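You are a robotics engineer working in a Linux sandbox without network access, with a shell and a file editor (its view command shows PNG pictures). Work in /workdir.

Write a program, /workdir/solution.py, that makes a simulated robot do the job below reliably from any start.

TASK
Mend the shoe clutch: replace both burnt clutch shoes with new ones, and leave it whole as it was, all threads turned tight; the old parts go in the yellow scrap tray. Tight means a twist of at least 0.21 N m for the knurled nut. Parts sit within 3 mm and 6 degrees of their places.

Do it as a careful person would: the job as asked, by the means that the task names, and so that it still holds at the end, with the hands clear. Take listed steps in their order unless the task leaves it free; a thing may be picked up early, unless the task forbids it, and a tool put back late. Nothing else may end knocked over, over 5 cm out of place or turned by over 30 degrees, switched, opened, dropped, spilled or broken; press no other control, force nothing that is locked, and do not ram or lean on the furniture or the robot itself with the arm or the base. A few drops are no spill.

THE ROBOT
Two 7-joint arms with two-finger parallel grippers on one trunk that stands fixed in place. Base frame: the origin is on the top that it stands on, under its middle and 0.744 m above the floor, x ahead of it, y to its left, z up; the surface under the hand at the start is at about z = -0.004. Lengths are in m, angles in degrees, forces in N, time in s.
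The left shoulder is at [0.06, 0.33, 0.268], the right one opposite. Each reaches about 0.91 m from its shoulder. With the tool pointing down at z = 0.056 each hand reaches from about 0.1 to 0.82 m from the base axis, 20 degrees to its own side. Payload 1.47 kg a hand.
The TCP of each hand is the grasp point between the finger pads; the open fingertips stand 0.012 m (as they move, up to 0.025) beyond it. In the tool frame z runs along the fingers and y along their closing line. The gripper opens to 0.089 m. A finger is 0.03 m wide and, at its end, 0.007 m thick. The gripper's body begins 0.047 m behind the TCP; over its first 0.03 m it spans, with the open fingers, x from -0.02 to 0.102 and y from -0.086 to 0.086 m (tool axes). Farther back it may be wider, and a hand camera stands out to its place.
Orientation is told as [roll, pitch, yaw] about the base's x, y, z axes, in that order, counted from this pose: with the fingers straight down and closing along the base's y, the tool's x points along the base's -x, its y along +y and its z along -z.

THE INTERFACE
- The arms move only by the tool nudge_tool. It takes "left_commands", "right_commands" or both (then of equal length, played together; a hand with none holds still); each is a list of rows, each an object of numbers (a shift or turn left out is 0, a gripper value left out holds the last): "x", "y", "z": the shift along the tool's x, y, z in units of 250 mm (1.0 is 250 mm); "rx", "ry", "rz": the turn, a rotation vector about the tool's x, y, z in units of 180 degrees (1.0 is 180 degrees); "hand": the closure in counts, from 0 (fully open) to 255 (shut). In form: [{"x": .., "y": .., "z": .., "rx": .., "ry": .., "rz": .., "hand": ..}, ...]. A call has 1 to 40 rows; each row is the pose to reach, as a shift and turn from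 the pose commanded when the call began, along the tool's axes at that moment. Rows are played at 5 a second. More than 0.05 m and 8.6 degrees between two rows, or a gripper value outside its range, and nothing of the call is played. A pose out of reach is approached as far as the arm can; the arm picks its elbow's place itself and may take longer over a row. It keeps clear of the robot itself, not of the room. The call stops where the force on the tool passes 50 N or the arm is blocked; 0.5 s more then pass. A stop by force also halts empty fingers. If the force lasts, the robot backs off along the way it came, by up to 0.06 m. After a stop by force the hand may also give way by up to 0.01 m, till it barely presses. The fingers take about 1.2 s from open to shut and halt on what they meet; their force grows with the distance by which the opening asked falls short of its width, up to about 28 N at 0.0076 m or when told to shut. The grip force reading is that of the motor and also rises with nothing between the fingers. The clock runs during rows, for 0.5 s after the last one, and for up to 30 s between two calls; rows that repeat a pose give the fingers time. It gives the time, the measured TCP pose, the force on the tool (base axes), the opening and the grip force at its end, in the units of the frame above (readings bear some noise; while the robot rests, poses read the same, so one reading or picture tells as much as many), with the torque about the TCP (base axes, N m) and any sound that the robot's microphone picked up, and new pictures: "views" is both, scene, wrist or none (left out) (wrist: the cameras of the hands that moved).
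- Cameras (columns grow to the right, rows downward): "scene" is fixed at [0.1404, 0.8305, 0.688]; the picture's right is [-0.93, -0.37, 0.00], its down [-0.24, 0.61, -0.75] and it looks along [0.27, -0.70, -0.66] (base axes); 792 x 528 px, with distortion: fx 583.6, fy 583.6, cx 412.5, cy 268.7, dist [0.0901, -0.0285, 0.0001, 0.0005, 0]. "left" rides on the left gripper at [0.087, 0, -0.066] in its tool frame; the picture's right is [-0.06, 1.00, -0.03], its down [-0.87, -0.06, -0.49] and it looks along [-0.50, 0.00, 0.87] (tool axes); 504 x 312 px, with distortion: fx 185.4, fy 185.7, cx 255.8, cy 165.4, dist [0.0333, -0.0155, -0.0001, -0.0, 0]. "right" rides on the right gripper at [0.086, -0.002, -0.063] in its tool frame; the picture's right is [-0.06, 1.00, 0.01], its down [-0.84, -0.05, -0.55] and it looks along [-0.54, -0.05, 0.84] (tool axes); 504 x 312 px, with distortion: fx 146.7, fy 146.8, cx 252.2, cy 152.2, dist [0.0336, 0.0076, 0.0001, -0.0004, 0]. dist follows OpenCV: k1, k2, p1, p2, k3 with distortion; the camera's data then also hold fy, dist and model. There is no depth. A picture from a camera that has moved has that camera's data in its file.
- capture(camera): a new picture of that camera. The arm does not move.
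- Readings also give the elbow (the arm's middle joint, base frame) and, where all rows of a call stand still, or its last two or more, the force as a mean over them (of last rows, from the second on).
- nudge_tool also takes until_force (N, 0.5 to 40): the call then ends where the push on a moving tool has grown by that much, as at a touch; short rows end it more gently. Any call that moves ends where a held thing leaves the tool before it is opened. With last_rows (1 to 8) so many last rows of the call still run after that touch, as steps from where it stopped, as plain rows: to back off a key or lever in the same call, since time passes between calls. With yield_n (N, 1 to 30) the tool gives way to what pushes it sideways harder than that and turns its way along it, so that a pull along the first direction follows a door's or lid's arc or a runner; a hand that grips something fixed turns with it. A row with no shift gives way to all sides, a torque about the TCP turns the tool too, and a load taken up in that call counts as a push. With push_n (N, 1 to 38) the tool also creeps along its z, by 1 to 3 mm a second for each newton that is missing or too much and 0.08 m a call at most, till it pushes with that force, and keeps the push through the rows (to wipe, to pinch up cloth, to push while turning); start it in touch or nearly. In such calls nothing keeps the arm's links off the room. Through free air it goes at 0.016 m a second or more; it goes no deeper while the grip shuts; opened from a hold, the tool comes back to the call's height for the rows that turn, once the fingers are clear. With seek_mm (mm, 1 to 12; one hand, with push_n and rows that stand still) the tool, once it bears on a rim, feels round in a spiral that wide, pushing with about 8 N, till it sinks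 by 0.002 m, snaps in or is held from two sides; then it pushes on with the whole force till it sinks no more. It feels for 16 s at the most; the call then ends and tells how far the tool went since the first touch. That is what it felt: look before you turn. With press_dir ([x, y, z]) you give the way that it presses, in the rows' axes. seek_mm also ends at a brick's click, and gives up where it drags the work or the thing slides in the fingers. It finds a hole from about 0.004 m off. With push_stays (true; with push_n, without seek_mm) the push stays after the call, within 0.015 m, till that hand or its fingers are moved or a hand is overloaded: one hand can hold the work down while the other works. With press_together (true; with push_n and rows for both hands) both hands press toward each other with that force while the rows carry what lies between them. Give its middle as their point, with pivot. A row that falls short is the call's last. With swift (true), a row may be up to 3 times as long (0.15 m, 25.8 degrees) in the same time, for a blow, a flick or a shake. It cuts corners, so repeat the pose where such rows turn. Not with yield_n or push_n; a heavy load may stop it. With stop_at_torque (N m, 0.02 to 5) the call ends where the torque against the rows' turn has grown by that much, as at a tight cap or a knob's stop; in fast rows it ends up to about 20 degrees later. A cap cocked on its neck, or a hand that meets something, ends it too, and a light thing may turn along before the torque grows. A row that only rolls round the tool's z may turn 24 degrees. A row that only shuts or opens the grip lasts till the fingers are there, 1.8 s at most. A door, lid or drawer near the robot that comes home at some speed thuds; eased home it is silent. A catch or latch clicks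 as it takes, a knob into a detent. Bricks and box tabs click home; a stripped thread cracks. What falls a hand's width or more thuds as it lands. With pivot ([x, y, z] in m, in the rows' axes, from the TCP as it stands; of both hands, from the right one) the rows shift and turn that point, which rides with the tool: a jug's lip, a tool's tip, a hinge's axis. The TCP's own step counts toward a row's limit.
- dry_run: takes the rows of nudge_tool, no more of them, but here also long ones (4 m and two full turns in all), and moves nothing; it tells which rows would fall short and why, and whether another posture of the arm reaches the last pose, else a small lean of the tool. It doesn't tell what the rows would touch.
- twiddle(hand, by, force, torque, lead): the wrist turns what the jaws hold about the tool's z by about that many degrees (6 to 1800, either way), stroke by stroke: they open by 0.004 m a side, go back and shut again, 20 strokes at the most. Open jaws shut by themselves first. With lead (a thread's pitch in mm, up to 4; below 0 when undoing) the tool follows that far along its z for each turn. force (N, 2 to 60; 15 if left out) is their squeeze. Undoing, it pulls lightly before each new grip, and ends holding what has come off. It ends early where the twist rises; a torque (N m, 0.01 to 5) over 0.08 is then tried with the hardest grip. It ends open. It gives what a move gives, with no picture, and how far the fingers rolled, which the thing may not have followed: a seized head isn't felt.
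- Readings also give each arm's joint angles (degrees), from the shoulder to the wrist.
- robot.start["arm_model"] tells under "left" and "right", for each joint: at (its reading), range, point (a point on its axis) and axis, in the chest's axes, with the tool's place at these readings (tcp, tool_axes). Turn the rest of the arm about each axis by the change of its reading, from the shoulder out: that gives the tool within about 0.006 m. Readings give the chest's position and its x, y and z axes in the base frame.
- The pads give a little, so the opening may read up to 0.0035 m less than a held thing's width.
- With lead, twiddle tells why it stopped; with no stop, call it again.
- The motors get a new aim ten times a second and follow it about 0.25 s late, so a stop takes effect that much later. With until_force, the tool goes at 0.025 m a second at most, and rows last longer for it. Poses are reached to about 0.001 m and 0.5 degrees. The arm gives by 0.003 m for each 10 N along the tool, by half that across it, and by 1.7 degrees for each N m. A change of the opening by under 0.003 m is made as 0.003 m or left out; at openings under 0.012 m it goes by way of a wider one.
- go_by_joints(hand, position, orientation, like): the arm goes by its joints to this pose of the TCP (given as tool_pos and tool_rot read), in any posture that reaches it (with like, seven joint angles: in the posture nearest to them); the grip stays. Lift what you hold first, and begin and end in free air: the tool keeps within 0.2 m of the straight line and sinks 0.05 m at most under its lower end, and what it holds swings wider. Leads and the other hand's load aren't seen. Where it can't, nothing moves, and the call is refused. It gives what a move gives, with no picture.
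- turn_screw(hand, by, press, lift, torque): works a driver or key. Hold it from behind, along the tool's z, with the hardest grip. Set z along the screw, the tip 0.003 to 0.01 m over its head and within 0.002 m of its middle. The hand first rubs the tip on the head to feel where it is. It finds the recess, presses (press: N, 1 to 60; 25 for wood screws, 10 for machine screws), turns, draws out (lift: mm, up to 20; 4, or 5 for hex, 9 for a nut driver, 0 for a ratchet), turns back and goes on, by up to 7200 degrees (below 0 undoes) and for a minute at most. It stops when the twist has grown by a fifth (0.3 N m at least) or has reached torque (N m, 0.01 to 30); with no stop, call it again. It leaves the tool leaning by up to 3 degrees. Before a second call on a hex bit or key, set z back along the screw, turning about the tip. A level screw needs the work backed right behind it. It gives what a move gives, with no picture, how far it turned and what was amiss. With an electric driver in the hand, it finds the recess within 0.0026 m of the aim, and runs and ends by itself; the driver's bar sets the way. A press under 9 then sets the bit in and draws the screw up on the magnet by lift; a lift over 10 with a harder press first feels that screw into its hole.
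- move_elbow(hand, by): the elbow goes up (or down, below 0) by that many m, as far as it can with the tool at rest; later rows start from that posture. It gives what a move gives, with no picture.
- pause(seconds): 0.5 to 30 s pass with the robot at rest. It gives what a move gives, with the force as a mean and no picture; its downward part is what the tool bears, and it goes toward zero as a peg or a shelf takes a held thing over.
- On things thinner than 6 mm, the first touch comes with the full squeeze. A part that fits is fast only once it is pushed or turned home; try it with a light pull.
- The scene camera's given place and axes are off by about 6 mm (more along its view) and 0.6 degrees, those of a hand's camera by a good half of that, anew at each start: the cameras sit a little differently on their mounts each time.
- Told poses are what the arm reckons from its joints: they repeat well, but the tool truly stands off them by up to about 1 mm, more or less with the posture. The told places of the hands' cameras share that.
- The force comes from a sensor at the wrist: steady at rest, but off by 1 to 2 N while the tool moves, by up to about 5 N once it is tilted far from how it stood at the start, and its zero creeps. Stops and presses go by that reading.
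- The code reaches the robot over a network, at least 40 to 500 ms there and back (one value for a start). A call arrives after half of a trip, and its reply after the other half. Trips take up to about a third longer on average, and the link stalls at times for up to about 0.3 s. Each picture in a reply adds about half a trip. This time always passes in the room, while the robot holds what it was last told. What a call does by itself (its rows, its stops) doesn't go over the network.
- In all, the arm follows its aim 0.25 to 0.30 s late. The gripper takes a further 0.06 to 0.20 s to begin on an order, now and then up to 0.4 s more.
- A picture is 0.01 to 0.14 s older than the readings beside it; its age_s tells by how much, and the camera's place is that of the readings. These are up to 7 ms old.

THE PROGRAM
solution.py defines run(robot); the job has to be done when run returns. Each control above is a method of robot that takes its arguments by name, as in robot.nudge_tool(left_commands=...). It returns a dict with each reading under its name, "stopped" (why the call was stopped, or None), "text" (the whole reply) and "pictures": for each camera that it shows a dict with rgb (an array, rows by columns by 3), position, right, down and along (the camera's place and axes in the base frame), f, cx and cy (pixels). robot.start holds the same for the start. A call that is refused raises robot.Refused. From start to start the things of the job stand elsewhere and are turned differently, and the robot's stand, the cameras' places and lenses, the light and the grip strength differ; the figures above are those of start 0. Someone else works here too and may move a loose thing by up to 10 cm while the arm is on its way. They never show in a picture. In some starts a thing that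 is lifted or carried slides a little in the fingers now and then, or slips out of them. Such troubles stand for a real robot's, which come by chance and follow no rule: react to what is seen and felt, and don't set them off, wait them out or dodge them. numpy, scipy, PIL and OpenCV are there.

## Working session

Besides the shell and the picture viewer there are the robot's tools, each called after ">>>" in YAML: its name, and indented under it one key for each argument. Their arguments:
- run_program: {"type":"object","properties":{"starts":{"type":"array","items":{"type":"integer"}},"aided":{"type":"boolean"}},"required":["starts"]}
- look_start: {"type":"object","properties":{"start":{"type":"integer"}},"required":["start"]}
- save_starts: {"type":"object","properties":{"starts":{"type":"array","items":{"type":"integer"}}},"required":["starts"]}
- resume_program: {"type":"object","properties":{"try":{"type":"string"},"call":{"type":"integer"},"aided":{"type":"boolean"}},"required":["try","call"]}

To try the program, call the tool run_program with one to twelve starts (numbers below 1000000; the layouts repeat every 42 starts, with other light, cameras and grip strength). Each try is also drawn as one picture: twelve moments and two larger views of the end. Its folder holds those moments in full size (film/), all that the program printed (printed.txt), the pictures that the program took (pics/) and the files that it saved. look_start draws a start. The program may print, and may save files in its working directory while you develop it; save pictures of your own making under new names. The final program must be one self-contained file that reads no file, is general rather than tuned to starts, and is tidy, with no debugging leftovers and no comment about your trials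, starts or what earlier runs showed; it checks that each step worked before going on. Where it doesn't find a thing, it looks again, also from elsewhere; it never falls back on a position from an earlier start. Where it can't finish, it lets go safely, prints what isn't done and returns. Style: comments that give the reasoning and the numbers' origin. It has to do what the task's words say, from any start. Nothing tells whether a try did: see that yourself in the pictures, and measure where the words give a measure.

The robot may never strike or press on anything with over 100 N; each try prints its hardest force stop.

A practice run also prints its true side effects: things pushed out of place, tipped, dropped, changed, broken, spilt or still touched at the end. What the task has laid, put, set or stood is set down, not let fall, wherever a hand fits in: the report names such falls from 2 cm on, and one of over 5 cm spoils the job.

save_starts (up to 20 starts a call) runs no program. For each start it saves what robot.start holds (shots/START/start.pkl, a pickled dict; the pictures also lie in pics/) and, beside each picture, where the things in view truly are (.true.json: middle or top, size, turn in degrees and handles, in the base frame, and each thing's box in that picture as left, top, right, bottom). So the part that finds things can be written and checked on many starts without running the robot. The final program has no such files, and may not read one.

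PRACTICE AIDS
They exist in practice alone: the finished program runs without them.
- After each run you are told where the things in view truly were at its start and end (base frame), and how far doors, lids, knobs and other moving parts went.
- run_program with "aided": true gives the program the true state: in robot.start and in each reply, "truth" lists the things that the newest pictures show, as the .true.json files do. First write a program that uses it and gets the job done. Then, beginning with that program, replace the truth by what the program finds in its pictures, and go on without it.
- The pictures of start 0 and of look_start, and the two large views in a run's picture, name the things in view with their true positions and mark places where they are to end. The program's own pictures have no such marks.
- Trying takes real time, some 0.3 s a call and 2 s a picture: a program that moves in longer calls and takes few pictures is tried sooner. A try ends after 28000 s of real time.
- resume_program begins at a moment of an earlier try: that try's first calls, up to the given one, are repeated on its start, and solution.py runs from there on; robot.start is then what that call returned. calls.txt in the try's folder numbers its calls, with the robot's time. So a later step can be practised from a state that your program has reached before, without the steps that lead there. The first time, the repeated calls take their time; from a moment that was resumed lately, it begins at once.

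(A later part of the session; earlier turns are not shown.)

```bash
cd /workdir && cat dev/src/00_head.py dev/src/10_shapes.py
```

```text
"""Mend the shoe clutch: swap its two burnt shoes for new ones and build it up again.

The clutch is a stack on an upright shaft, in the order of the leaflet: three shoes on
pins, a side plate, a drum and a knurled nut. The robot takes the stack apart, lays the
burnt shoes in the scrap tray, fits the new ones and puts everything back. Each move is
done by the arm that has more room for it.

Every thing is found by matching a model of its edges to the pictures. Every way of an
arm is checked against these models before it is taken, and the last stretch toward any
contact is felt. A part is looked for afresh before each grip, and measured in the fingers
before it is fitted, since things may be moved and may slide.

Lengths are in mm, angles in degrees, forces in N; poses are 4 x 4 matrices.
"""
import copy
import functools
import itertools
from collections import namedtuple

import cv2
import numpy as np
from numpy.linalg import inv, norm
from scipy.sparse.csgraph import dijkstra
from scipy.spatial.distance import cdist
from scipy.spatial.transform import Rotation

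CHANCE = np.random.default_rng(0)


class Trouble(Exception):
    """A step that did not work, even after looking and trying again."""


class Slip(Trouble):
    """The jaws have lost what they held."""


# ----------------------------------------------------------------------------- geometry

DOWN = np.diag([-1.0, 1.0, -1.0, 1.0])  # the tool's axes at roll = pitch = yaw = 0


def wrap(angle, period=360):
    return (angle + period / 2) % period - period / 2


def turn(axis, angle):
    """Rotation matrices about axis 0, 1 or 2, for one angle or an array of them."""
    angle = np.radians(angle)
    i, j = (axis + 1) % 3, (axis + 2) % 3
    matrix = np.zeros(np.shape(angle) + (3, 3))
    matrix[..., axis, axis] = 1
    matrix[..., i, i] = matrix[..., j, j] = np.cos(angle)
    matrix[..., j, i] = np.sin(angle)
    matrix[..., i, j] = -np.sin(angle)
    return matrix


def frame(x=0.0, y=0.0, z=0.0, yaw=0.0, pitch=0.0, roll=0.0):
    pose = np.eye(4)
    pose[:3, :3] = turn(2, yaw) @ turn(1, pitch) @ turn(0, roll)
    pose[:3, 3] = x, y, z
    return pose


def change(six):
    """The pose given by a shift and a rotation vector."""
    pose = frame(*six[:3])
    pose[:3, :3] = cv2.Rodrigues(np.radians(np.asarray(six[3:], float)))[0]
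    return pose


def nudged(pose, six):
    """A pose shifted, and turned about its own origin, along the base's axes; or many such."""
    six = np.asarray(six, float)
    poses = np.tile(pose, six.shape[:-1] + (1, 1))
    poses[..., :3, :3] = Rotation.from_rotvec(six[..., 3:], degrees=True).as_matrix() @ pose[:3, :3]
    poses[..., :3, 3] += six[..., :3]
    return poses


def difference(a, b):
    """Shift and rotation vector that lead from pose a to pose b, in a's axes."""
    step = inv(a) @ b
    return np.r_[step[:3, 3], Rotation.from_matrix(step[:3, :3]).as_rotvec(degrees=True)]


def apply(pose, points):
    """Carry points (n x 3) along with a pose, or with each of a stack of poses."""
    return points @ np.swapaxes(pose[..., :3, :3], -1, -2) + pose[..., None, :3, 3]


def raised(pose, height):
    return frame(z=height) @ pose


def heading(pose):
    return np.degrees(np.arctan2(pose[1, 0], pose[0, 0]))


def tilt(pose):
    return np.degrees(np.arccos(np.clip(pose[2, 2], -1, 1)))


def levelled(pose):
    return frame(*pose[:3, 3], heading(pose))


def apart(a, b):
    """Level distance between two poses."""
    return norm(a[:2, 3] - b[:2, 3])


def alike(a, b, distance, angle):
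    six = difference(a, b)
    return norm(six[:3]) < distance and norm(six[3:]) < angle


def polar(radius, angle, z=0.0):
    return np.array([radius * np.cos(np.radians(angle)), radius * np.sin(np.radians(angle)), z])


def both_ways(limit, step):
    return np.arange(-limit, limit + step / 2, step)


def unit(vectors):
    return vectors / np.maximum(norm(vectors, axis=-1, keepdims=True), 1e-9)


# ------------------------------------------------------------------------------- shapes

class Solid:
    """A prism between two heights, over a rectangle (half sides) grown by a radius.

    It may be bored out, cut down to a sector (half angle) and set at a pose of its own.
    """

    def __init__(self, low, high, radius=0, half=(0, 0), bore=0, sector=0, at=np.eye(4)):
        self.low, self.high, self.radius, self.half = low, high, radius, half
        self.bore, self.sector, self.at, self.inward = bore, sector, at, inv(at)

    def _distance(self, points):
        x, y, z = points[..., 0], np.abs(points[..., 1]), points[..., 2]
        dx, dy = np.abs(x) - self.half[0], y - self.half[1]
        core = np.hypot(np.maximum(dx, 0), np.maximum(dy, 0)) + np.minimum(np.maximum(dx, dy), 0)
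        side = core - self.radius
        if self.bore:
            side = np.maximum(side, self.bore - core)
        if self.sector:
            cos, sin, _ = polar(1, self.sector)
            side = np.maximum(side, y * cos - x * sin)
        up = np.maximum(self.low - z, z - self.high)
        inside = np.minimum(np.maximum(side, up), 0)
        return np.hypot(np.maximum(side, 0), np.maximum(up, 0)) + inside

    def distance(self, points):
        """Distance of points from the surface, below 0 inside."""
        return self._distance(apply(self.inward, points))

    def hides(self, points, eye):
        """Which points lie behind this solid: their rays are sampled inside its bounding box."""
        points = apply(self.inward, points)
        rays = apply(self.inward, eye[None]) - points
        wide, deep = self.half[0] + self.radius, self.half[1] + self.radius
        box = np.array([[[-wide, -deep, self.low]], [[wide, deep, self.high]]])
        cuts = (box - points) / np.where(rays == 0, 1e-9, rays)
        enter, leave = cuts.min(0).max(1).clip(0, 1), cuts.max(0).min(1).clip(0, 1)
        hit = leave > enter + 1e-4
        if hit.any():
            steps = np.linspace(enter[hit], leave[hit], 14)[1:-1, :, None]
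            hit[hit] = (self._distance(points[hit] + steps * rays[hit]) < -0.3).any(0)
        return hit

    def flanks(self, eye):
        """The two lines along which a round solid turns out of sight."""
        x, y, _ = apply(self.inward, eye[None])[0]
        toward = np.degrees(np.arctan2(y, x))
        aside = np.degrees(np.arccos(self.radius / max(np.hypot(x, y), self.radius)))
        ends = [[polar(self.radius, angle, z) for z in (self.low, self.high)]
                for angle in (toward - aside, toward + aside)]
        return np.vstack([line(*apply(self.at, np.array(pair))) for pair in ends])


def line(a, b, step=2.0):
    """A straight edge as rows of a point and a direction, short of its blurred corners."""
    a, b = np.asarray(a, float), np.asarray(b, float)
    along = unit(b - a)
    points = np.linspace(a + 1.5 * along, b - 1.5 * along, max(2, int(norm(b - a) / step)))
    return np.hstack([points, np.tile(along, (len(points), 1))])


def arc(radius, z, start=0, end=360, centre=(0, 0, 0), step=2.0):
    """A level round edge as rows of a point and a direction."""
    count = max(2, int(np.radians(abs(end - start)) * radius / step))
    angles = start + (end - start) * (np.arange(count) + 0.5) / count
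    return np.array([np.r_[polar(radius, a, z) + centre, polar(1, a + 90)] for a in angles])


def outline(corners, step=2.0):
    return np.vstack([line(corners[i - 1], corners[i], step) for i in range(len(corners))])


def rectangle(x, y, z):
    return np.array([[x, y, z], [-x, y, z], [-x, -y, z], [x, -y, z]], float)


def rounded_rectangle(x, y, radius, z):
    centres, edges = rectangle(x, y, 0), []
    for i, centre in enumerate(centres):
        out = polar(radius, 90 * i, z)
        edges += [arc(radius, z, 90 * i, 90 * i + 90, centre, 4),
                  line(centres[i - 1] + out, centre + out, 4)]
    return np.vstack(edges)


class Shape:
    """What a thing fills (solids and round rods) and the edges that a picture shows of it.

    It looks the same again when it is turned by its period.
    """

    def __init__(self, solids=(), rods=(), edges=(), period=360):
        self.solids, self.rods, self.period = [*solids, *rods], rods, period
        self.edges = np.vstack([np.empty((0, 6)), *edges])
        self.radius = norm(self.edges[:, :2], axis=1).max(initial=0)
        # One edge point in each 10 mm cube: not even the shaft can pass between them.
        self.points = self.edges[np.unique(self.edges[:, :3] // 10, True, axis=0)[1], :3]

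    def distance(self, pose, points):
        local = apply(inv(pose), points)
        return np.min([solid.distance(local) for solid in self.solids], axis=0)

    def hides(self, pose, points, eye):
        local = apply(inv(pose), np.vstack([points, eye]))
        return np.any([solid.hides(local[:-1], local[-1]) for solid in self.solids], axis=0)


class Balls:
    """A rough shape: rows of (x, y, z, radius) in the base frame, whatever the pose."""

    def __init__(self, balls):
        self.centres, self.radii = balls[:, :3], balls[:, 3]

    def distance(self, pose, points):
        gaps = cdist(points.reshape(-1, 3), self.centres) - self.radii
        return gaps.min(1, initial=np.inf).reshape(points.shape[:-1])

    def hides(self, pose, points, eye):
        along = unit(points - eye) @ (self.centres - eye).T
        aside = ((self.centres - eye) ** 2).sum(1) - along ** 2
        before = (along > 0) & (along < norm(points - eye, axis=1)[:, None])
        return (before & (aside < self.radii ** 2)).any(1)


# The sizes below are those of the parts, as measured with the jaws and the hand camera.
# Each shape has its origin under its middle, at the height of its foot.
PIN_CIRCLE = 38.5                  # radius on which all six pins stand
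PIVOT_PIN, STOP_PIN = -40, 30      # angles of a shoe's tall and short pin from its middle
SHOE_MIDDLE = 35                   # from the shaft to the middle of a seated shoe
SLOTS = (0, 120, 240)              # angles of the three shoes on the hub
HUB_TOP, PIVOT_TOP, SHAFT_TOP = 34, 60.5, 96
PLATE_SEAT, DRUM_SEAT, NUT_SEAT = 54, 35.7, 83.3
PITCH, THREAD = 1.25, 7.7          # rise of the nut in one turn, and till it comes off
TRAY_FLOOR, TRAY_RIM = 4, 28


def shoe_shape(lining):
    """A ring sector with two holes, and a lining that reaches out to that radius."""
    inner, outer, end, lined, top = 26, 49, 52, 35, 20
    axis, edges = np.array([-SHOE_MIDDLE, 0, 0]), []

    def point(radius, angle, z):
        return polar(radius, angle, z) + axis

    for z in (0, top):
        edges += [arc(4.3, z, centre=point(PIN_CIRCLE, angle, 0), step=1.7)
                  for angle in (PIVOT_PIN, STOP_PIN)]
        edges += [arc(inner, z, 3 - end, end - 3, axis), arc(lining, z, -30, 30, axis)]
        for side in (1, -1):
            edges += [line(point(inner, side * end, z), point(outer, side * end, z)),
                      arc(outer, z, side * (lined + 3), side * (end - 2), axis)]
    edges += [line(point(radius, angle, 0), point(radius, angle, top))
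              for radius in (inner, outer) for angle in (end, -end)]
    if lining > outer + 3:  # only a thick lining stands apart from the shoe's own rim
        edges.append(arc(outer, top, -lined, lined, axis))
    return Shape([Solid(0, top, outer, bore=inner, sector=end, at=frame(*axis)),
                  Solid(0, top, lining, bore=outer - 3, sector=lined, at=frame(*axis))],
                 edges=edges)


def hub_shape():
    """The disc with the shaft, and a tall and a short pin for each shoe."""
    rods = [Solid(HUB_TOP, 70, 7.5), Solid(70, SHAFT_TOP, 6.25)]
    edges = [arc(51.8, HUB_TOP, step=4), arc(5.8, SHAFT_TOP)]
    for slot, (angle, top) in itertools.product(SLOTS, ((PIVOT_PIN, PIVOT_TOP), (STOP_PIN, 48))):
        centre = polar(PIN_CIRCLE, slot + angle)
        rods.append(Solid(HUB_TOP, top, 3.7, at=frame(*centre)))
        edges.append(arc(2.5, top, centre=centre))
    return Shape([Solid(HUB_TOP - 6, HUB_TOP, 52), Solid(11, HUB_TOP, 25)], rods, edges, 120)


def base_shape():
    """The square green plate with its four hexagon bolts."""
    bolts = [outline([corner + polar(5.75, 30 + 60 * i) for i in range(6)])
             for corner in rectangle(55, 55, 15.7)]
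    heads = [Solid(0, 15.7, 5, at=frame(*corner)) for corner in rectangle(55, 55, 0)]
    return Shape([Solid(0, 11.2, half=(65, 65))] + heads,
                 edges=[outline(rectangle(64.9, 64.9, z), 4) for z in (0, 11.2)] + bolts, period=180)


def leaflet_shape():
    """A board that leans back from the front edge of its flat foot."""
    board = frame(y=-96.5, roll=-30)
    face = apply(board, np.array([[210, 0, 2], [-210, 0, 2], [-210, 0, 306], [210, 0, 306]]))
    return Shape([Solid(0, 306, half=(210, 2), at=board @ frame(y=2)), Solid(0, 3, half=(210, 96))],
                 edges=[outline(face, 8), outline(rectangle(210, 96, 3), 8)])


NEW_SHOE, BURNT_SHOE = SHOES = shoe_shape(54), shoe_shape(51)
SHOE_RING = Shape([Solid(HUB_TOP, PLATE_SEAT, 54, bore=26)])
HUB, BASE, LEAFLET = hub_shape(), base_shape(), leaflet_shape()
PLATE = Shape([Solid(0, 3, 47.5)], [Solid(3, 12.5, 17)],
              [arc(47.5, 2.9, step=3), arc(16.9, 12.3, step=3), arc(8.5, 12.3)]
              + [arc(4.5, 2.9, centre=polar(PIN_CIRCLE, slot + PIVOT_PIN), step=1.2)
                 for slot in SLOTS], period=120)
DRUM = Shape([], [Solid(0, 33.9, 57.9), Solid(33.9, 47.6, 16)],
             [arc(57.7, 33.9, step=4), arc(57.9, 0.5, step=6), arc(15.8, 47.6, step=3)]
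             + [arc(11.05, 33.9, centre=polar(39, 60 * i), step=3) for i in range(6)], period=60)
NUT = Shape([], [Solid(0, 12.8, 14.6)], [arc(14.1, 13), arc(14.5, 0.7), arc(6.2, 13, step=1.5)], 1)
TRAY = Shape([Solid(0, TRAY_FLOOR, 12, (63, 48)), Solid(0, TRAY_RIM, 12, (63, 48), bore=7)],
             edges=[rounded_rectangle(63, 48, 12, z) for z in (1, TRAY_RIM)], period=180)
SMALL = (BASE, HUB, *SHOES, SHOE_RING, PLATE, DRUM, NUT, TRAY)

# The ways in which a shoe may come to lie when it has fallen. Stood on the edge of its back, it
# topples onto its foot from 62 degrees down.
LIES = FLAT, UPSIDE_DOWN, ON_BACK = frame(), frame(z=20, roll=180), frame(-10, 0, 18, pitch=90)
TOPPLING = frame(x=19, pitch=50) @ frame(x=-19)

OPEN = 88.9  # the jaws' full opening


def fingertips(gap):
    """How far the tips stand beyond the TCP: 12 mm when open, and they swing on 55 mm links."""
    return 12 + np.sqrt(55 ** 2 - (gap / 2 - 9) ** 2) - np.sqrt(55 ** 2 - (OPEN / 2 - 9) ** 2)


@functools.lru_cache(maxsize=None)
def hand_shape(gap):
    """The hand in its tool frame; its edges are those of the pads that face the camera."""
    tip, wide = fingertips(gap) - 1.5, 14.8  # the tips are rounded, so they look a little short
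    solids, edges = [Solid(-200, -90, 25, (15, 30)), Solid(-90, -47, half=(20, 45))], []
    for side in (1, -1):
        face, back = side * gap / 2, side * (gap / 2 + 7.5)
        for low, high, half in ((42, 0, (wide, 3.75)), (50, 10, (12, 8)), (100, 42, (20, 22))):
            solids.append(Solid(tip - low, tip - high, half=half, at=frame(y=face + side * half[1])))
        edges += [line((x, y, tip - length), (x, y, tip))
                  for x, y, length in ((wide, face, 28), (-wide, face, 28), (wide, back, 16))]
        edges += [line((wide - 3, face, tip), (3 - wide, face, tip)),
                  line((wide, face + side, tip), (wide, back - side, tip), 1)]
    return Shape(solids, edges=edges)


class Thing:
    """A shape at the pose where it was last seen or left; seated if it is part of the clutch."""

    def __init__(self, name, shape, pose=np.eye(4), seated=False):
        self.name, self.shape, self.pose, self.seated = name, shape, pose, seated

    def seen_at(self, pose):
        """Take a new pose: of the turns that look alike, the one nearest to the last known."""
        turned = heading(inv(self.pose) @ pose)
        self.pose = pose @ frame(yaw=wrap(turned, self.shape.period) - turned)

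    def distance(self, points):
        return self.shape.distance(self.pose, points)
```

```bash
cd /workdir && cat dev/src/20_vision.py
```

```text
# ------------------------------------------------------------------------------- vision

def told_camera(picture):
    """The camera's pose as its picture tells it: x to the right, y down, z along the view."""
    pose = frame(*np.asarray(picture["position"]) * 1000)
    axes = np.array([picture["right"], picture["down"], picture["along"]]).T
    pose[:3, :3] = Rotation.from_matrix(axes).as_matrix()
    return pose


def sample(image, pixels, how=cv2.INTER_LINEAR):
    """The image's values at a two-dimensional array of pixel places; 0 outside."""
    return cv2.remap(image, pixels.astype(np.float32), None, how)


def edge_field(image, floor):
    """Each pixel's edge as (cos, sin) of twice its normal's angle, 0 where the image is flat.

    Twice the angle makes light-to-dark and dark-to-light alike, and all steps well over the
    floor count alike, so a match depends on neither the light nor the background.
    """
    dx, dy = cv2.Scharr(image, -1, 1, 0) / 32, cv2.Scharr(image, -1, 0, 1) / 32
    xx, yy, xy = (dx * dx).sum(2), (dy * dy).sum(2), (dx * dy).sum(2)
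    return np.dstack([xx - yy, 2 * xy]) / (xx + yy + np.float32(floor ** 2))[..., None]


def doubled(normals):
    x, y = normals[..., 0], normals[..., 1]
    return np.stack([x * x - y * y, 2 * x * y], -1)


class Shot:
    """A picture with its camera, and the parts of the robot that stood in its view."""

    def __init__(self, picture, robot_parts, arm=None):
        self.data, self.told, self.robot_parts = picture, told_camera(picture), robot_parts
        self.arm, self.hand = arm, arm and arm.hand()
        self.image = cv2.GaussianBlur(np.asarray(picture["rgb"], np.float32), (0, 0), 0.6)
        # Most of a picture is flat, so its lower slopes tell its grain.
        slopes = norm(cv2.Scharr(self.image, -1, 1, 0) / 32, axis=2)
        self.grain = max(0.8, float(np.percentile(slopes[self.image.max(2) < 250], 40)))
        self.mask = np.ones(self.image.shape[:2], np.float32)  # 0 where edges do not count

    @property
    def camera(self):
        return self.told @ self.arm.camera_error if self.arm else self.told

    def field(self):
        return edge_field(self.image, 2.5 * self.grain)

    def blind_to_shoes(self, things):
        """The same picture without the shoes among these things, lest one pass for another."""
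        blind = copy.copy(self)
        blind.mask = self.mask.copy()
        for shoe in (thing for thing in things if thing.shape in SHOES):
            edges, _ = self.edges(shoe.shape, shoe.pose, things)
            for u, v in self.project(apply(shoe.pose, edges[:, :3])):
                cv2.circle(blind.mask, (round(u), round(v)), 2, 0, cv2.FILLED)
        blind.field = self.field * blind.mask[..., None]
        return blind

    def project(self, points):
        """Pixel places of points; those far out of view land far outside the picture."""
        x, y, z = np.moveaxis(apply(inv(self.camera), points), -1, 0)
        z = np.maximum(z, np.hypot(x, y) / 2.4 + 1e-6)  # the lens model holds no farther out
        x, y = x / z, y / z
        k1, k2, p1, p2, k3 = self.data.get("dist", np.zeros(5))
        r = x * x + y * y
        limit = np.minimum(r, 1.6 * (self.image.shape[1] / 2 / self.data["f"]) ** 2)
        gain = 1 + limit * (k1 + limit * (k2 + limit * k3))
        u = x * gain + 2 * p1 * x * y + p2 * (r + 2 * x * x)
        v = y * gain + 2 * p2 * x * y + p1 * (r + 2 * y * y)
        fx, fy = self.data["f"], self.data.get("fy", self.data["f"])
        return np.stack([fx * u + self.data["cx"], fy * v + self.data["cy"]], -1)

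    def sees(self, points, things, but=None):
        """Which points are in the picture and hidden by neither the things nor the robot."""
        pixels = self.project(points)
        seen = ((pixels > 3) & (pixels < np.array(self.image.shape[1::-1]) - 4)).all(1)
        for thing in [*things, *(part for part in self.robot_parts if part.shape is not but)]:
            if seen.any():
                seen[seen] = ~thing.shape.hides(thing.pose, points[seen], self.camera[:3, 3])
        return seen

    def edges(self, shape, pose, others):
        """The edges of a shape that show, and their share of those that face the camera."""
        eye = (inv(pose) @ self.camera)[:3, 3]
        edges = np.vstack([shape.edges] + [rod.flanks(eye) for rod in shape.rods])
        end_on = np.abs((unit(eye - edges[:, :3]) * edges[:, 3:]).sum(1)) > 0.93
        edges = edges[~end_on & ~shape.hides(np.eye(4), edges[:, :3], eye)]
        seen = self.sees(apply(pose, edges[:, :3]), others, but=shape)
        return edges[seen], seen.sum() / max(len(seen), 1)

    def trace(self, edges, pose):
        """Pixel places and normals of edges, at one pose or at a stack of poses."""
        pixels = self.project(apply(pose, edges[:, :3]))
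        along = unit(self.project(apply(pose, edges[:, :3] + 0.1 * edges[:, 3:])) - pixels)
        return pixels, np.stack([along[..., 1], -along[..., 0]], -1)

    def agreement(self, edges, poses, blur=0.0):
        """How well edges lie on the picture's at each pose: near 0 by chance, at most 1."""
        if len(edges) < 8:
            return np.zeros(len(poses))
        field = cv2.GaussianBlur(self.field, (0, 0), blur) if blur else self.field
        pixels, normals = self.trace(edges, np.asarray(poses))
        return (sample(field, pixels) * doubled(normals)).sum(2).mean(1)

    def match(self, edges, pose, width):
        """For each edge point the picture's edge nearby: its place, its normal and a weight."""
        pixels, normals = self.trace(edges, pose)
        offsets = np.arange(-width - 1, width + 1.01, 0.25)
        across = pixels[:, None] + offsets[:, None] * normals[:, None]
        along = (normals[:, ::-1] * [-1, 1])[:, None]
        profile = sum(sample(self.image, across + a * along, cv2.INTER_CUBIC)
                      for a in (-0.8, 0, 0.8)) / 3
        slope, offsets = norm(profile[:, 4:] - profile[:, :-4], axis=2), offsets[3:-3]
        before, here, after = slope[:, :-2], slope[:, 1:-1], slope[:, 2:]
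        peaks = np.where((here >= before) & (here > after), here, 0)
        best = (np.sqrt(peaks) * np.exp(-0.5 * (offsets / width) ** 2)).argmax(1)
        at = np.arange(len(best)), best
        bend = np.minimum(before[at] - 2 * here[at] + after[at], -1e-6)
        offset = offsets[best] + np.clip(0.125 * (before[at] - after[at]) / bend, -0.2, 0.2)
        weight = np.sqrt(np.clip((peaks[at] / self.grain - 1.8) / 8, 0, 1))
        return pixels + offset[:, None] * normals, normals, weight

    def colour(self, points, things=()):
        """The middle colour of those points that show, as logarithms, or None."""
        points = points[self.sees(points, things)]
        if len(points) < 3:
            return None
        return np.log(np.median(sample(self.image, self.project(points)[None])[0], axis=0) + 4)


# A shape as one picture shows it: place gives its pose from some unknowns; others may hide it.
View = namedtuple("View", "shot shape place others")


def scan(views, *values):
    """Of all combinations of values for the unknowns, the one that suits the pictures best."""
    trials = np.array(list(itertools.product(*values)), float)
    score = np.zeros(len(trials))
    for shot, shape, place, others in views:
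        edges, share = shot.edges(shape, place(np.zeros(len(values))), others)
        score += share * shot.agreement(edges, [place(trial) for trial in trials], blur=1.2)
    return trials[score.argmax()] * score.any()


def sweep(shots, shape, pose, others, shifts, lifts, yaws):
    """The pose on a grid round a rough guess that suits the pictures best."""
    views = [View(shot, shape, lambda values: pose @ frame(*values), others) for shot in shots]
    return pose @ frame(*scan(views, shifts, shifts, lifts, yaws))


def fit(views, spread, widths=(4, 2.5, 1.5), first=0):
    """Find the unknowns that lay the shapes' edges on the pictures' edges.

    spread tells how far each unknown may lie from 0. The search for edges begins at the first
    guess and narrows through the widths (pixels), and stray edges count less and less.
    """
    spread = np.asarray(spread, float)
    unknowns = first + np.zeros(len(spread))
    for width in widths:
        matches = []
        for shot, shape, place, others in views:
            edges, _ = shot.edges(shape, place(unknowns), others)
            if len(edges):
                matches.append((shot, place, edges[:, :3],
                                *shot.match(edges, place(unknowns), width)))
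        if not matches:
            break

        def misses(values):
            return np.concatenate([
                weight * ((shot.project(apply(place(values), points)) - found) * normals).sum(1)
                for shot, place, points, found, normals, weight in matches])

        miss = misses(unknowns)
        slopes = np.stack([(misses(unknowns + 0.01 * one) - miss) / 0.01
                           for one in np.eye(len(spread))], 1)
        step = np.zeros(len(spread))
        for scale in width * np.array([1, 0.6, 0.4, 0.3, 0.25, 0.25]):
            trust = 1 / (1 + ((miss + slopes @ step) / scale) ** 2)
            step = np.linalg.solve(slopes.T @ (slopes * trust[:, None]) + np.diag(spread ** -2),
                                   -slopes.T @ (trust * miss) - unknowns / spread ** 2)
        unknowns = unknowns + step
    return unknowns


# How far a first guess may be off: shifts and turns.
LYING = (6, 6, 0.3, 0.02, 0.02, 8)
ROCKING = (6, 6, 0.3, 8, 8, 8)
LEVEL = (6, 6, 6, 0.02, 0.02, 8)
LEANING = (6, 6, 8, 14, 14, 8)
GRIPPED = (1, 0.3, 1.5, 0.5, 3, 3)  # in the tool's axes: the pads allow little across them
BOLTED = (1.5, 1.5, 0.3, 0.02, 0.02, 0.7)
CAMERA_SPREAD = (3.5, 3.5, 4, 0.35, 0.35, 0.35)


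def refine(shots, shape, pose, others, spread=LYING, widths=(4, 2.5, 1.5)):
    """The pose near a first guess at which a shape fits the pictures best."""
    place = functools.partial(nudged, pose)
    return place(fit([View(shot, shape, place, others) for shot in shots], spread, widths))


def tumble(shots, shape, pose, others):
    """The same for a rough guess at a shape that leans any way: random trials close in on it."""
    middle, scatter = np.zeros(6), np.diag(LEANING) ** 2
    for blur in (3, 2.5, 2, 1.5, 1.2, 1):
        trials, score = CHANCE.multivariate_normal(middle, scatter, 400), 0
        for shot in shots:
            edges, share = shot.edges(shape, nudged(pose, middle), others)
            score = score + share * shot.agreement(edges[::2], nudged(pose, trials), blur)
        best = trials[np.argsort(-score)[:25]]
        middle, scatter = best.mean(0), 1.3 * np.cov(best.T)
    return nudged(pose, middle)


def evidence(shots, shape, pose, others):
    """How surely the pictures show a shape at a pose; less so where most of it is hidden."""
    score = seen = 0
    for shot in shots:
        edges, share = shot.edges(shape, pose, others)
        score, seen = score + share ** 2 * shot.agreement(edges, [pose])[0], seen + share ** 2
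    return score / max(seen, 0.45 * np.sqrt(len(shots)))


def search(shots, shape, pose, others, reach, cell, count):
    """The likeliest poses of a shape that is shifted by up to reach from a pose, and turned.

    Each picture is redrawn as a map at the heights of the shape's upper level edges. There
    those edges have their true form wherever the shape lies, so one correlation for each yaw
    tries all places.
    """
    centre = pose[:3, 3]
    xs, ys = (middle + np.arange(-reach - shape.radius, reach + shape.radius, cell)
              for middle in centre[:2])
    grid = np.stack([*np.meshgrid(xs, ys), np.full((len(ys), len(xs)), centre[2])], -1)
    upper = np.hstack([part @ pose[:3, :3].T for part in np.hsplit(shape.edges, 2)])
    upper = upper[(upper[:, 2] > upper[:, 2].min() + 2) & (np.abs(upper[:, 5]) < 0.7)]
    layers = []
    for storey in np.unique(upper[:, 2] // 7):
        edges = upper[upper[:, 2] // 7 == storey]
        level = edges[:, 2].mean()
        field, views = np.zeros(grid.shape[:2] + (2,), np.float32), np.float32(1)
        coarse = grid[2::5, 2::5] + [0, 0, level]
        for shot in shots:
            pixels = shot.project(grid + [0, 0, level])
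            shown = shot.sees(coarse.reshape(-1, 3), others).reshape(coarse.shape[:2])
            inside = cv2.resize(np.float32(shown), grid.shape[1::-1])
            inside *= sample(np.ones_like(shot.mask), pixels)
            scale = norm(np.gradient(pixels, axis=0), axis=2)[inside > 0]  # pixels to a cell
            if scale.size:
                scale = float(np.median(scale))
                image = sample(cv2.GaussianBlur(shot.image, (0, 0), 0.4 * scale), pixels)
                inside = cv2.erode(inside, np.ones((5, 5)))[..., None]
                counts = inside * sample(shot.mask, pixels)[..., None]
                field += edge_field(image, 3 * shot.grain * scale) * counts
                views = views + inside
        layers.append((cv2.GaussianBlur(field / np.sqrt(views), (0, 0), 0.8), edges))
    half = int(norm(upper[:, :2], axis=1).max() / cell) + 2
    best, best_yaw = np.full(grid.shape[:2], -np.inf, np.float32), np.zeros(grid.shape[:2])
    for yaw in np.arange(0, shape.period, np.degrees(1.5 * cell / shape.radius)):
        score = 0
        for field, edges in layers:
            cells = np.round(edges[:, :3] @ turn(2, yaw).T / cell).astype(int) + half
            pattern = np.zeros((2 * half + 1, 2 * half + 1, 2), np.float32)
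            np.add.at(pattern, (cells[:, 1], cells[:, 0]),
                      doubled(edges[:, 3:] @ turn(2, yaw + 90).T))
            score = score + sum(
                cv2.filter2D(field[..., i], -1, pattern[..., i], borderType=cv2.BORDER_CONSTANT)
                for i in (0, 1))
        best_yaw[score > best] = yaw
        best = np.maximum(best, score)
    rows, columns = np.nonzero(best >= cv2.dilate(best, np.ones((7, 7))))
    order = np.argsort(-best[rows, columns])[:count]
    return [nudged(pose, [*grid[r, c] - centre, 0, 0, best_yaw[r, c]])
            for r, c in zip(rows[order], columns[order])]


def rank(shots, shape, guesses, others, **how):
    """The guesses refined, as (evidence, pose), the surest first."""
    poses = [refine(shots, shape, guess, others, **how) for guess in guesses]
    return sorted(((evidence(shots, shape, pose, others), pose) for pose in poses),
                  key=lambda pair: -pair[0])
```

```bash
cd /workdir && cat dev/src/40_bench.py
```

```text
# -------------------------------------------------------------------------------- bench

# The clutch is bolted square to the bench. The wall runs 535 mm behind it, on the leaflet's
# side, and the bench's nearest edge 338 mm before it.
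WALL = Shape([Solid(-800, 2000, half=(3000, 500), at=frame(y=500 + 500))])
HIGH = 340   # at this height a hand clears the leaflet (265 mm), the tallest thing about
SURE = 0.45  # the evidence from which a thing counts as seen; chance gives up to about 0.3


class Bench:
    """What is known of the workplace: finds the things, and takes the arms between them."""

    def __init__(self, robot):
        self.robot = robot
        self.arms = [Arm(robot, side) for side in ("left", "right")]
        self.level = -5.0  # the robot stands on plates on the bench; measured in the survey
        self.things, self.shots, self.spares = [], [], []
        self.base = self.drum = self.nut = self.tray = self.clutter = None
        self.sought = []  # the things that were looked for in the present move

    def add(self, *description, seated=False):
        self.things.append(Thing(*description, seated=seated))
        return self.things[-1]

    def besides(self, *these):
        return [thing for thing in self.things if thing not in these]

    def stack(self):
        return [thing for thing in self.things if thing.seated]

    def loose(self, *but):
        held = [arm.held for arm in self.arms]
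        return [thing for thing in self.besides(*but, *held, *self.stack()) if thing.shape in SMALL]

    # Moving

    def other(self, arm):
        return self.arms[arm is self.arms[0]]

    def room(self, arm, gap=OPEN, load=None, without=(), other_at=None):
        """The free space for an arm, with the other one in a posture or making what room it can."""
        other = self.other(arm)
        if other_at is None:
            limbs = other.core if other.asides else other.limbs(other.joints)
        else:
            limbs = other.limbs(other_at)
        return Room(arm, self.besides(arm.held, *without) + [other.column, limbs], self.level, gap, load)

    def list_asides(self, arm):
        """Find the postures, high up and round its outer side, in which an arm can wait."""
        other = self.other(arm)
        room = Room(arm, [*self.things, other.column, other.core], self.level, OPEN)
        for angle in np.sign(arm.shoulder[1]) * np.arange(-45, 136, 15):
            places = [arm.shoulder + polar(radius, angle) for radius in (320, 400, 480)]
            choices = [room.choose([(0, [frame(x, y, 400, angle + 180) @ DOWN])]) for x, y, _ in places]
            if any(choices):
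                arm.asides.append([choice.postures[0] for choice in choices if choice])
            elif arm.asides:  # the arm could not swing past here
                break
        del arm.asides[:-10]  # the inner ones are only for an arm that has few others

    def travel(self, arm, postures, turns=2):
        """Take an arm to the first of the postures that it will need; tells whether it got there.

        The other arm makes room first. If it cannot get past, it is this one's turn to do so,
        unless it carries something.
        """
        other, turns = self.other(arm), min(turns, 1) if arm.held else turns
        needed = [arm.limbs(joints) for joints in postures]
        way = [arm.limbs(joints) for joints in np.linspace(arm.joints, postures[0], 7)[1:-1]]

        def cost(joints):
            balls = other.limbs(joints).shape
            there, between = ([(limbs.distance(balls.centres) - balls.radii).min() for limbs in stretch]
                              for stretch in (needed, way))
            tight = np.clip([80 - min(there), 10 - min(there), 10 - min(between)], 0, [80, 40, 40])
            swing = np.abs(joints - other.joints)[:6].max()
            inward = max(joints[0] + 15, 0)  # waiting on its inner side, it may shut this arm in
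            return 0.3 * swing + 2 * inward + tight @ [1, 8, 4] if min(there[:2]) > -10 else np.inf

        asides = [min(row, key=cost) for row in other.asides if turns]
        for aside in sorted([other.joints, *asides], key=cost):
            legs = np.isfinite(cost(aside)) and self._route(arm, postures[:1], aside)
            if legs and (aside is other.joints or self.travel(other, [aside], turns - 1)):
                return self._drive(arm, legs)
        return False

    def _route(self, arm, legs, other_at, direct=True):
        room = self.room(arm, arm.gap, arm.held and (arm.held.shape, arm.in_hand), other_at=other_at)
        routes = (room.route(arm.joints, legs, margin, direct) for margin in (MARGIN, MARGIN / 2))
        return next(filter(None, routes), None)

    def _drive(self, arm, legs):
        refused = False
        for _ in range(6):
            route = self._route(arm, legs[-1:] if refused else legs, self.other(arm).joints, not refused)
            legs = route or legs
            while route:
                refused = not arm.swing(route[0])
                if refused:
                    break
                astray = np.abs(arm.joints - route.pop(0)).max() > 8
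                if not route:
                    return True
                if astray:  # the rest of the way was checked from another posture
                    break
        return False

    # Looking

    def shot(self, reply, camera):
        parts = [MAST]
        for arm in self.arms:
            parts += [arm.column, arm.hand(), arm.limbs(arm.joints, arm.side != camera)]
        arm = next((arm for arm in self.arms if arm.side == camera), None)
        return Shot(reply["pictures"][camera], parts, arm)

    def look(self, arm):
        return self.shot(self.robot.capture(camera=arm.side), arm.side)

    def look_at(self, pose, height, arms=None, unlike=None):
        """A picture from over a place, if an arm gets there; from another side than a given one."""
        options = []
        for yaw, (back, lean) in itertools.product(range(0, 360, 20), ((-50, 15), (20, 0), (110, 0))):
            same = 0 if unlike is None else 180 - abs(wrap(yaw - heading(unlike.hand.pose @ DOWN)))
            tool = frame(*pose[:2, 3], self.level + height, yaw) @ frame(-back, pitch=lean) @ DOWN
            options.append((0.5 * same + 0.4 * max(back, 0), [tool]))
        choices = [(self.room(arm, arm.gap).choose(options, arm.joints), arm)
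                   for arm in arms or self.arms]
        for choice, arm in sorted(filter(all, choices), key=lambda c: (bool(c[1].held), c[0].cost)):
            if self.travel(arm, choice.postures):
                return self.look(arm)
        return None

    def look_round(self, pose, height, arms=None):
        """Two pictures of a place from opposite sides, as far as an arm gets there."""
        first = self.look_at(pose, height, arms)
        second = first and self.look_at(pose, height, [first.arm], first)
        return [shot for shot in (first, second) if shot]

    def track(self, shots, thing):
        """Measure a loose thing anew where it was; tells whether it showed there."""
        spread = LYING if abs(wrap(tilt(thing.pose), 180)) < 2 else ROCKING
        score, pose = rank(shots, thing.shape, [thing.pose], self.besides(thing), spread=spread)[0]
        if score > SURE:
            thing.seen_at(raised(pose, (thing.pose - pose)[2, 3]))
        return score > SURE

    def realign(self, shots):
        """Shift the clutch to where these pictures show it.

        An arm truly stands up to 1 mm off its readings, differently in each posture, and its
        camera shares that. So the clutch is measured from where the hand is about to work.
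        """
        base, stack = self.base.pose, self.stack()

        def place(thing, six):
            return base @ change(six) @ inv(base) @ thing.pose

        views = [View(shot, thing.shape, functools.partial(place, thing), self.besides(thing))
                 for shot in shots for thing in stack]
        x, y, z, _, _, yaw = fit(views, BOLTED, (2.5, 1.5, 1.5))
        for thing in stack:
            thing.pose = place(thing, [x, y, z, 0, 0, yaw])

    def is_taken(self, shape, pose, but=None):
        """Whether a shape at a pose would sink into the bench, or its upper half into a thing."""
        points = apply(pose, shape.edges[:, :3])
        upper = points[points[:, 2] > points[:, 2].mean()]
        gaps = np.array([thing.distance(upper) for thing in self.besides(but)])
        sunk = np.percentile(gaps, [15, 50], axis=1).T < [-2, 2]  # a part deeply, or the most of it
        return points[:, 2].min() < self.level - 4 or sunk.any()

    def take_stock(self, shot, but=None):
        """Check the loose things in view, and look for any that is gone; tells whether one was."""
        gone = []
        for thing in self.loose(but, *self.sought):
            if apart(thing.pose, shot.camera) < 200:
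                self.track([shot], thing)
                others = self.besides(thing)
                pose = refine([shot], thing.shape, thing.pose, others)
                edges, share = shot.edges(thing.shape, pose, others)
                if share > 0.3 and shot.agreement(edges, [pose])[0] < SURE - 0.05:
                    gone.append(thing)
        for thing in gone:
            self.find_again(thing)
        return bool(gone)

    def find_again(self, thing):
        """Look for a thing that was moved or has fallen, ever more widely; tells whether found."""
        self.sought.append(thing)
        best = SURE - 0.1, None, None  # a doubtful sighting is better than none: the jaws will tell
        for height, reach, cell in ((200, 130, 1.5), (300, 260, 2), (380, 450, 2.5)):
            shots = self.look_round(thing.pose, height)
            score, pose = self.likeliest(shots, thing, thing.pose, reach, cell)
            if score > SURE - 0.15 and reach > 130:
                shots = self.look_round(pose, 200)
                score, pose = self.likeliest(shots, thing, pose, 20, 1.5)
            if score > best[0]:
                best = score, pose, shots[-1]
            if score > SURE:
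                break
        _, pose, shot = best
        if shot:
            scrap_over = thing.shape is BURNT_SHOE and tilt(pose) > 120  # either face may be up
            thing.seen_at(pose @ UPSIDE_DOWN if scrap_over else pose)
            self.take_stock(shot)
        return bool(shot)

    def likeliest(self, shots, thing, around, reach, cell):
        """The pose within reach of a place at which a thing shows best, as (evidence, pose).

        Most often it lies on the bench. But a fallen part may also lean on another, or rest on
        the clutch at any height.
        """
        shape, others, (x, y) = thing.shape, self.besides(thing), around[:2, 3]

        def best(guesses, count, **how):
            found = rank(shots, shape, guesses, others, **how)
            return [pair for pair in found if not self.is_taken(shape, pair[1], thing)][:count]

        if not shots:
            return 0, None
        for other in self.loose(thing):  # a falling part may have nudged them
            self.track(shots, other)
        shots = [shot.blind_to_shoes(others) for shot in shots]
        lies = LIES if shape in SHOES else [FLAT]
        guesses = [guess for lie in lies for guess in
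                   search(shots, shape, frame(x, y, self.level) @ lie, others, reach, cell, 4)]
        lying = best(guesses, 1)
        areas = [(frame(x, y, self.level + z), reach) for z in (8, 18)]
        if apart(around, self.base.pose) < reach + 60:
            areas += [(raised(self.base.pose, z), 60) for z in range(30, 101, 10)]
        guesses += [guess for (middle, wide), lie in itertools.product(areas, lies[:2])
                    for guess in search(shots, shape, middle @ lie, others, wide, cell, 3)]
        guesses = [pose for _, pose in best(guesses, 10, spread=LEANING)]
        leaning = best(guesses + [tumble(shots, shape, guess, others) for guess in guesses], 1,
                       spread=LEANING, widths=(2.5, 1.5))
        leaning = [(score - 0.06, pose) for score, pose in leaning]  # more unknowns always fit better
        return max([(0, None), *lying, *leaning], key=lambda pair: pair[0])

    # The first survey

    def survey(self):
        """Find everything, from so high up that nothing on the bench is in the way."""
        self.shots = [self.shot(self.robot.start, arm.side) for arm in self.arms]
        for arm in self.arms:
            arm.glide(raised(arm.tool, max(HIGH - arm.tool[2, 3], 15)))
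            self.shots.append(self.look(arm))
            self.calibrate_on_fingers(arm)
        self.find_clutch()
        self.find_leaflet()
        for arm in self.arms:
            self.list_asides(arm)
        fixed = self.things
        for radius, phase in ((200, 0), (280, 36), (120, 18)):
            ring = [frame(*polar(radius, angle + phase)) for angle in range(0, 360, 72)]
            shots = [self.look_at(step @ self.base.pose, HIGH) for step in ring]
            self.shots += [shot for shot in shots if shot]
            self.things = list(fixed)
            for arm in self.arms:
                self.calibrate_on_fingers(arm)
            self.measure_clutch()
            missing = self.find_tray_and_spares()
            if not missing:
                break
        else:
            raise Trouble(f"not to be seen: {', '.join(missing)}")
        self.clutter = self.add("clutter", self.find_clutter())

    @staticmethod
    def _seen_with_error(shot, pose, error):
        """Where a pose would seem to be in a picture if its camera had another error."""
        return shot.camera @ inv(shot.told @ change(error)) @ pose

    def _finger_views(self, arm, part):
        return [View(shot, shot.hand.shape, lambda values, shot=shot: self._seen_with_error(
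            shot, shot.hand.pose, values[part]), []) for shot in self.shots if shot.arm is arm]

    def calibrate_on_fingers(self, arm):
        """A hand's camera sits some 3.5 mm and 0.35 degrees off; the fingers in view tell how."""
        views, shifts = self._finger_views(arm, slice(6)), both_ways(12, 2)
        first = scan(views[-5:], shifts, shifts, shifts[::2], [0], [0], [0])
        arm.camera_error = change(fit(views, CAMERA_SPREAD, first=first))

    def find_clutch(self):
        """Find the drum. The fixed camera is aimed at the work, but is too rough for more."""
        scenes = [self.shot(self.robot.start, "scene"),
                  self.shot(self.robot.capture(camera="scene"), "scene")]
        middle = frame(z=self.level + DRUM_SEAT)
        for roll in (90, 90, 90, 0):
            shots = scenes + self.shots
            guesses = [guess for shot in shots for guess in search([shot], DRUM, middle, [], 1200, 4, 2)]
            found = [[rank([shot], DRUM, [guess], [], spread=LEVEL, widths=(7, 4, 2))[0]
                      for shot in shots] for guess in guesses]
            best = max(found, key=lambda fits: sum(max(score - 0.3, 0) for score, _ in fits))
            best.sort(key=lambda pair: -pair[0])
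            if best[1][0] > SURE:  # in two pictures, so it is no picture of a drum
                x, y, _ = best[0][1][:3, 3]
                pose = frame(x, y, self.level, heading(best[0][1]))
                self.base = self.add("base", BASE, pose, seated=True)
                self.drum = self.add("drum", DRUM, raised(pose, DRUM_SEAT), seated=True)
                self.nut = self.add("nut", NUT, raised(pose, NUT_SEAT), seated=True)
                return
            for arm in self.arms:  # turn the hands where they are, to look to other sides
                toward = -np.sign(self.robot.start[f"{arm.side}_joint angles"][6]) * arm.signs[6]
                arm.glide(arm.tool @ frame(yaw=toward * roll))
                self.shots.append(self.look(arm))
        raise Trouble("the clutch is not to be seen")

    def measure_clutch(self):
        """Fit the drum's place and both cameras' errors together, to all pictures so far."""
        drum = sweep(self.shots, DRUM, self.drum.pose, self.besides(self.drum),
                     both_ways(20, 4), both_ways(12, 4), both_ways(5, 5))
        views, first = [], [np.zeros(6)]
        for arm, part in zip(self.arms, (slice(6, 12), slice(12, 18))):
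            first.append(difference(np.eye(4), arm.camera_error))
            views += self._finger_views(arm, part)
            views += [View(shot, DRUM, lambda values, shot=shot, part=part: self._seen_with_error(
                shot, drum @ change(values[:6]), values[part]), self.besides(self.drum))
                for shot in self.shots if shot.arm is arm]
        values = fit(views, LEVEL + 2 * CAMERA_SPREAD, (5, 4, 2.5, 1.5), np.concatenate(first))
        drum = drum @ change(values[:6])
        self.arms[0].camera_error, self.arms[1].camera_error = change(values[6:12]), change(values[12:])
        self.level = drum[2, 3] - DRUM_SEAT
        self.drum.pose = levelled(drum)
        self.nut.pose = raised(self.drum.pose, NUT_SEAT - DRUM_SEAT)

        def base(yaw):
            return frame(*drum[:2, 3], self.level, yaw[0])

        score = sum(shot.agreement(BASE.edges[BASE.edges[:, 2] > 5], [base([yaw]) for yaw in range(90)])
                    for shot in self.shots)
        self.base.pose = base([score.argmax()])

    def find_tray_and_spares(self):
        """Find the tray and the two new shoes; tells what is missing."""
        middle, missing = self.base.pose, []
        guesses = search(self.shots, TRAY, middle, self.things, 500, 3, 4)
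        trays = [pose for score, pose in rank(self.shots, TRAY, guesses, self.things)
                 if score > SURE and self.is_yellow(pose)]
        if trays:
            self.tray = self.add("tray", TRAY, trays[0])
        else:
            missing.append("the yellow tray")
        self.spares = []
        guesses = search(self.shots, NEW_SHOE, middle, self.things, 500, 2.2, 12)
        for score, pose in rank(self.shots, NEW_SHOE, guesses, self.things, widths=(2.5, 1.5)):
            if score > SURE and len(self.spares) < 2 and not self.is_taken(NEW_SHOE, pose):
                self.spares.append(self.add("new shoe", NEW_SHOE, pose))
        return missing + ["a new shoe"] * (2 - len(self.spares))

    def find_leaflet(self):
        """Find the leaflet, which faces the clutch from some side, and with it the wall."""
        face = LEAFLET.edges[:len(LEAFLET.edges) // 2:2]
        guesses = np.array([self.base.pose @ frame(yaw=yaw) @ frame(x, y)
                            for yaw in range(0, 360, 4) for x in range(-240, 241, 20)
                            for y in range(160, 361, 16)])
        shot = None
        for _ in range(3):
            shot = self.look_at(self.base.pose, HIGH, unlike=shot)
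            self.shots += [shot] if shot else []
            self.measure_clutch()
            score = sum(shot.agreement(face, guesses, blur=2.5) for shot in self.shots)
            best = [sweep(self.shots, LEAFLET, guess, self.things, both_ways(20, 4), [0], both_ways(4, 1))
                    for guess in guesses[np.argsort(-score)[:4]]]
            score, pose = rank(self.shots, LEAFLET, best, self.things)[0]
            if score > SURE:
                behind = heading(pose) - wrap(heading(pose) - heading(self.base.pose), 90)
                self.add("leaflet", LEAFLET, pose)
                self.add("wall", WALL, frame(*self.base.pose[:3, 3], behind))
                return
        raise Trouble("the leaflet is not to be seen, so there is no telling where there is room")

    def is_yellow(self, pose):
        floor = apply(pose, np.vstack([rectangle(x, x, TRAY_FLOOR) for x in (10, 20, 30)]))
        colours = [shot.colour(floor, self.things) for shot in self.shots]
        return any(c is not None and min(c[:2]) - c[2] > 0.5 for c in colours)

    def find_clutter(self):
        """Balls over the painted parts of the neighbouring job, whatever their form.

        A point of space is taken as filled if it looks far more colourful than the bench in
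        nearly every picture, and is neither over nor close by a thing of this job.
        """
        steps = both_ways(600, 20)
        spots = np.array(list(itertools.product(steps, steps, [10]))) + self.base.pose[:3, 3]
        for thing in self.things:
            spots = spots[thing.distance(spots) > (130 if thing.shape in (TRAY, BASE) else 45)]
        points = np.vstack([spots + [0, 0, z] for z in range(0, 160, 20)])
        bare = apply(self.base.pose, arc(180, 0, step=10)[:, :3])
        votes, views = np.zeros(len(points)), np.zeros(len(points))
        for shot in self.shots:
            wood = shot.colour(bare, self.things)
            if wood is not None:
                tint = np.log(shot.image + 4) - wood
                gaudy = cv2.dilate(np.float32(np.ptp(tint, axis=2) > 0.5), np.ones((5, 5)))
                eye = shot.camera[:3, 3]
                behind = eye + (points - eye) * (eye[2] - self.level) / (eye[2] - points[:, 2:])
                seen = shot.sees(behind, self.things)  # no known thing lies on the same ray
                columns, rows = shot.project(points[seen]).round().astype(int).T
                votes[seen] += gaudy[rows, columns]
                views += seen
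        points = points[(votes >= 3) & (votes >= 0.8 * views)]
        return Balls(np.c_[points, np.full(len(points), 17)])
```

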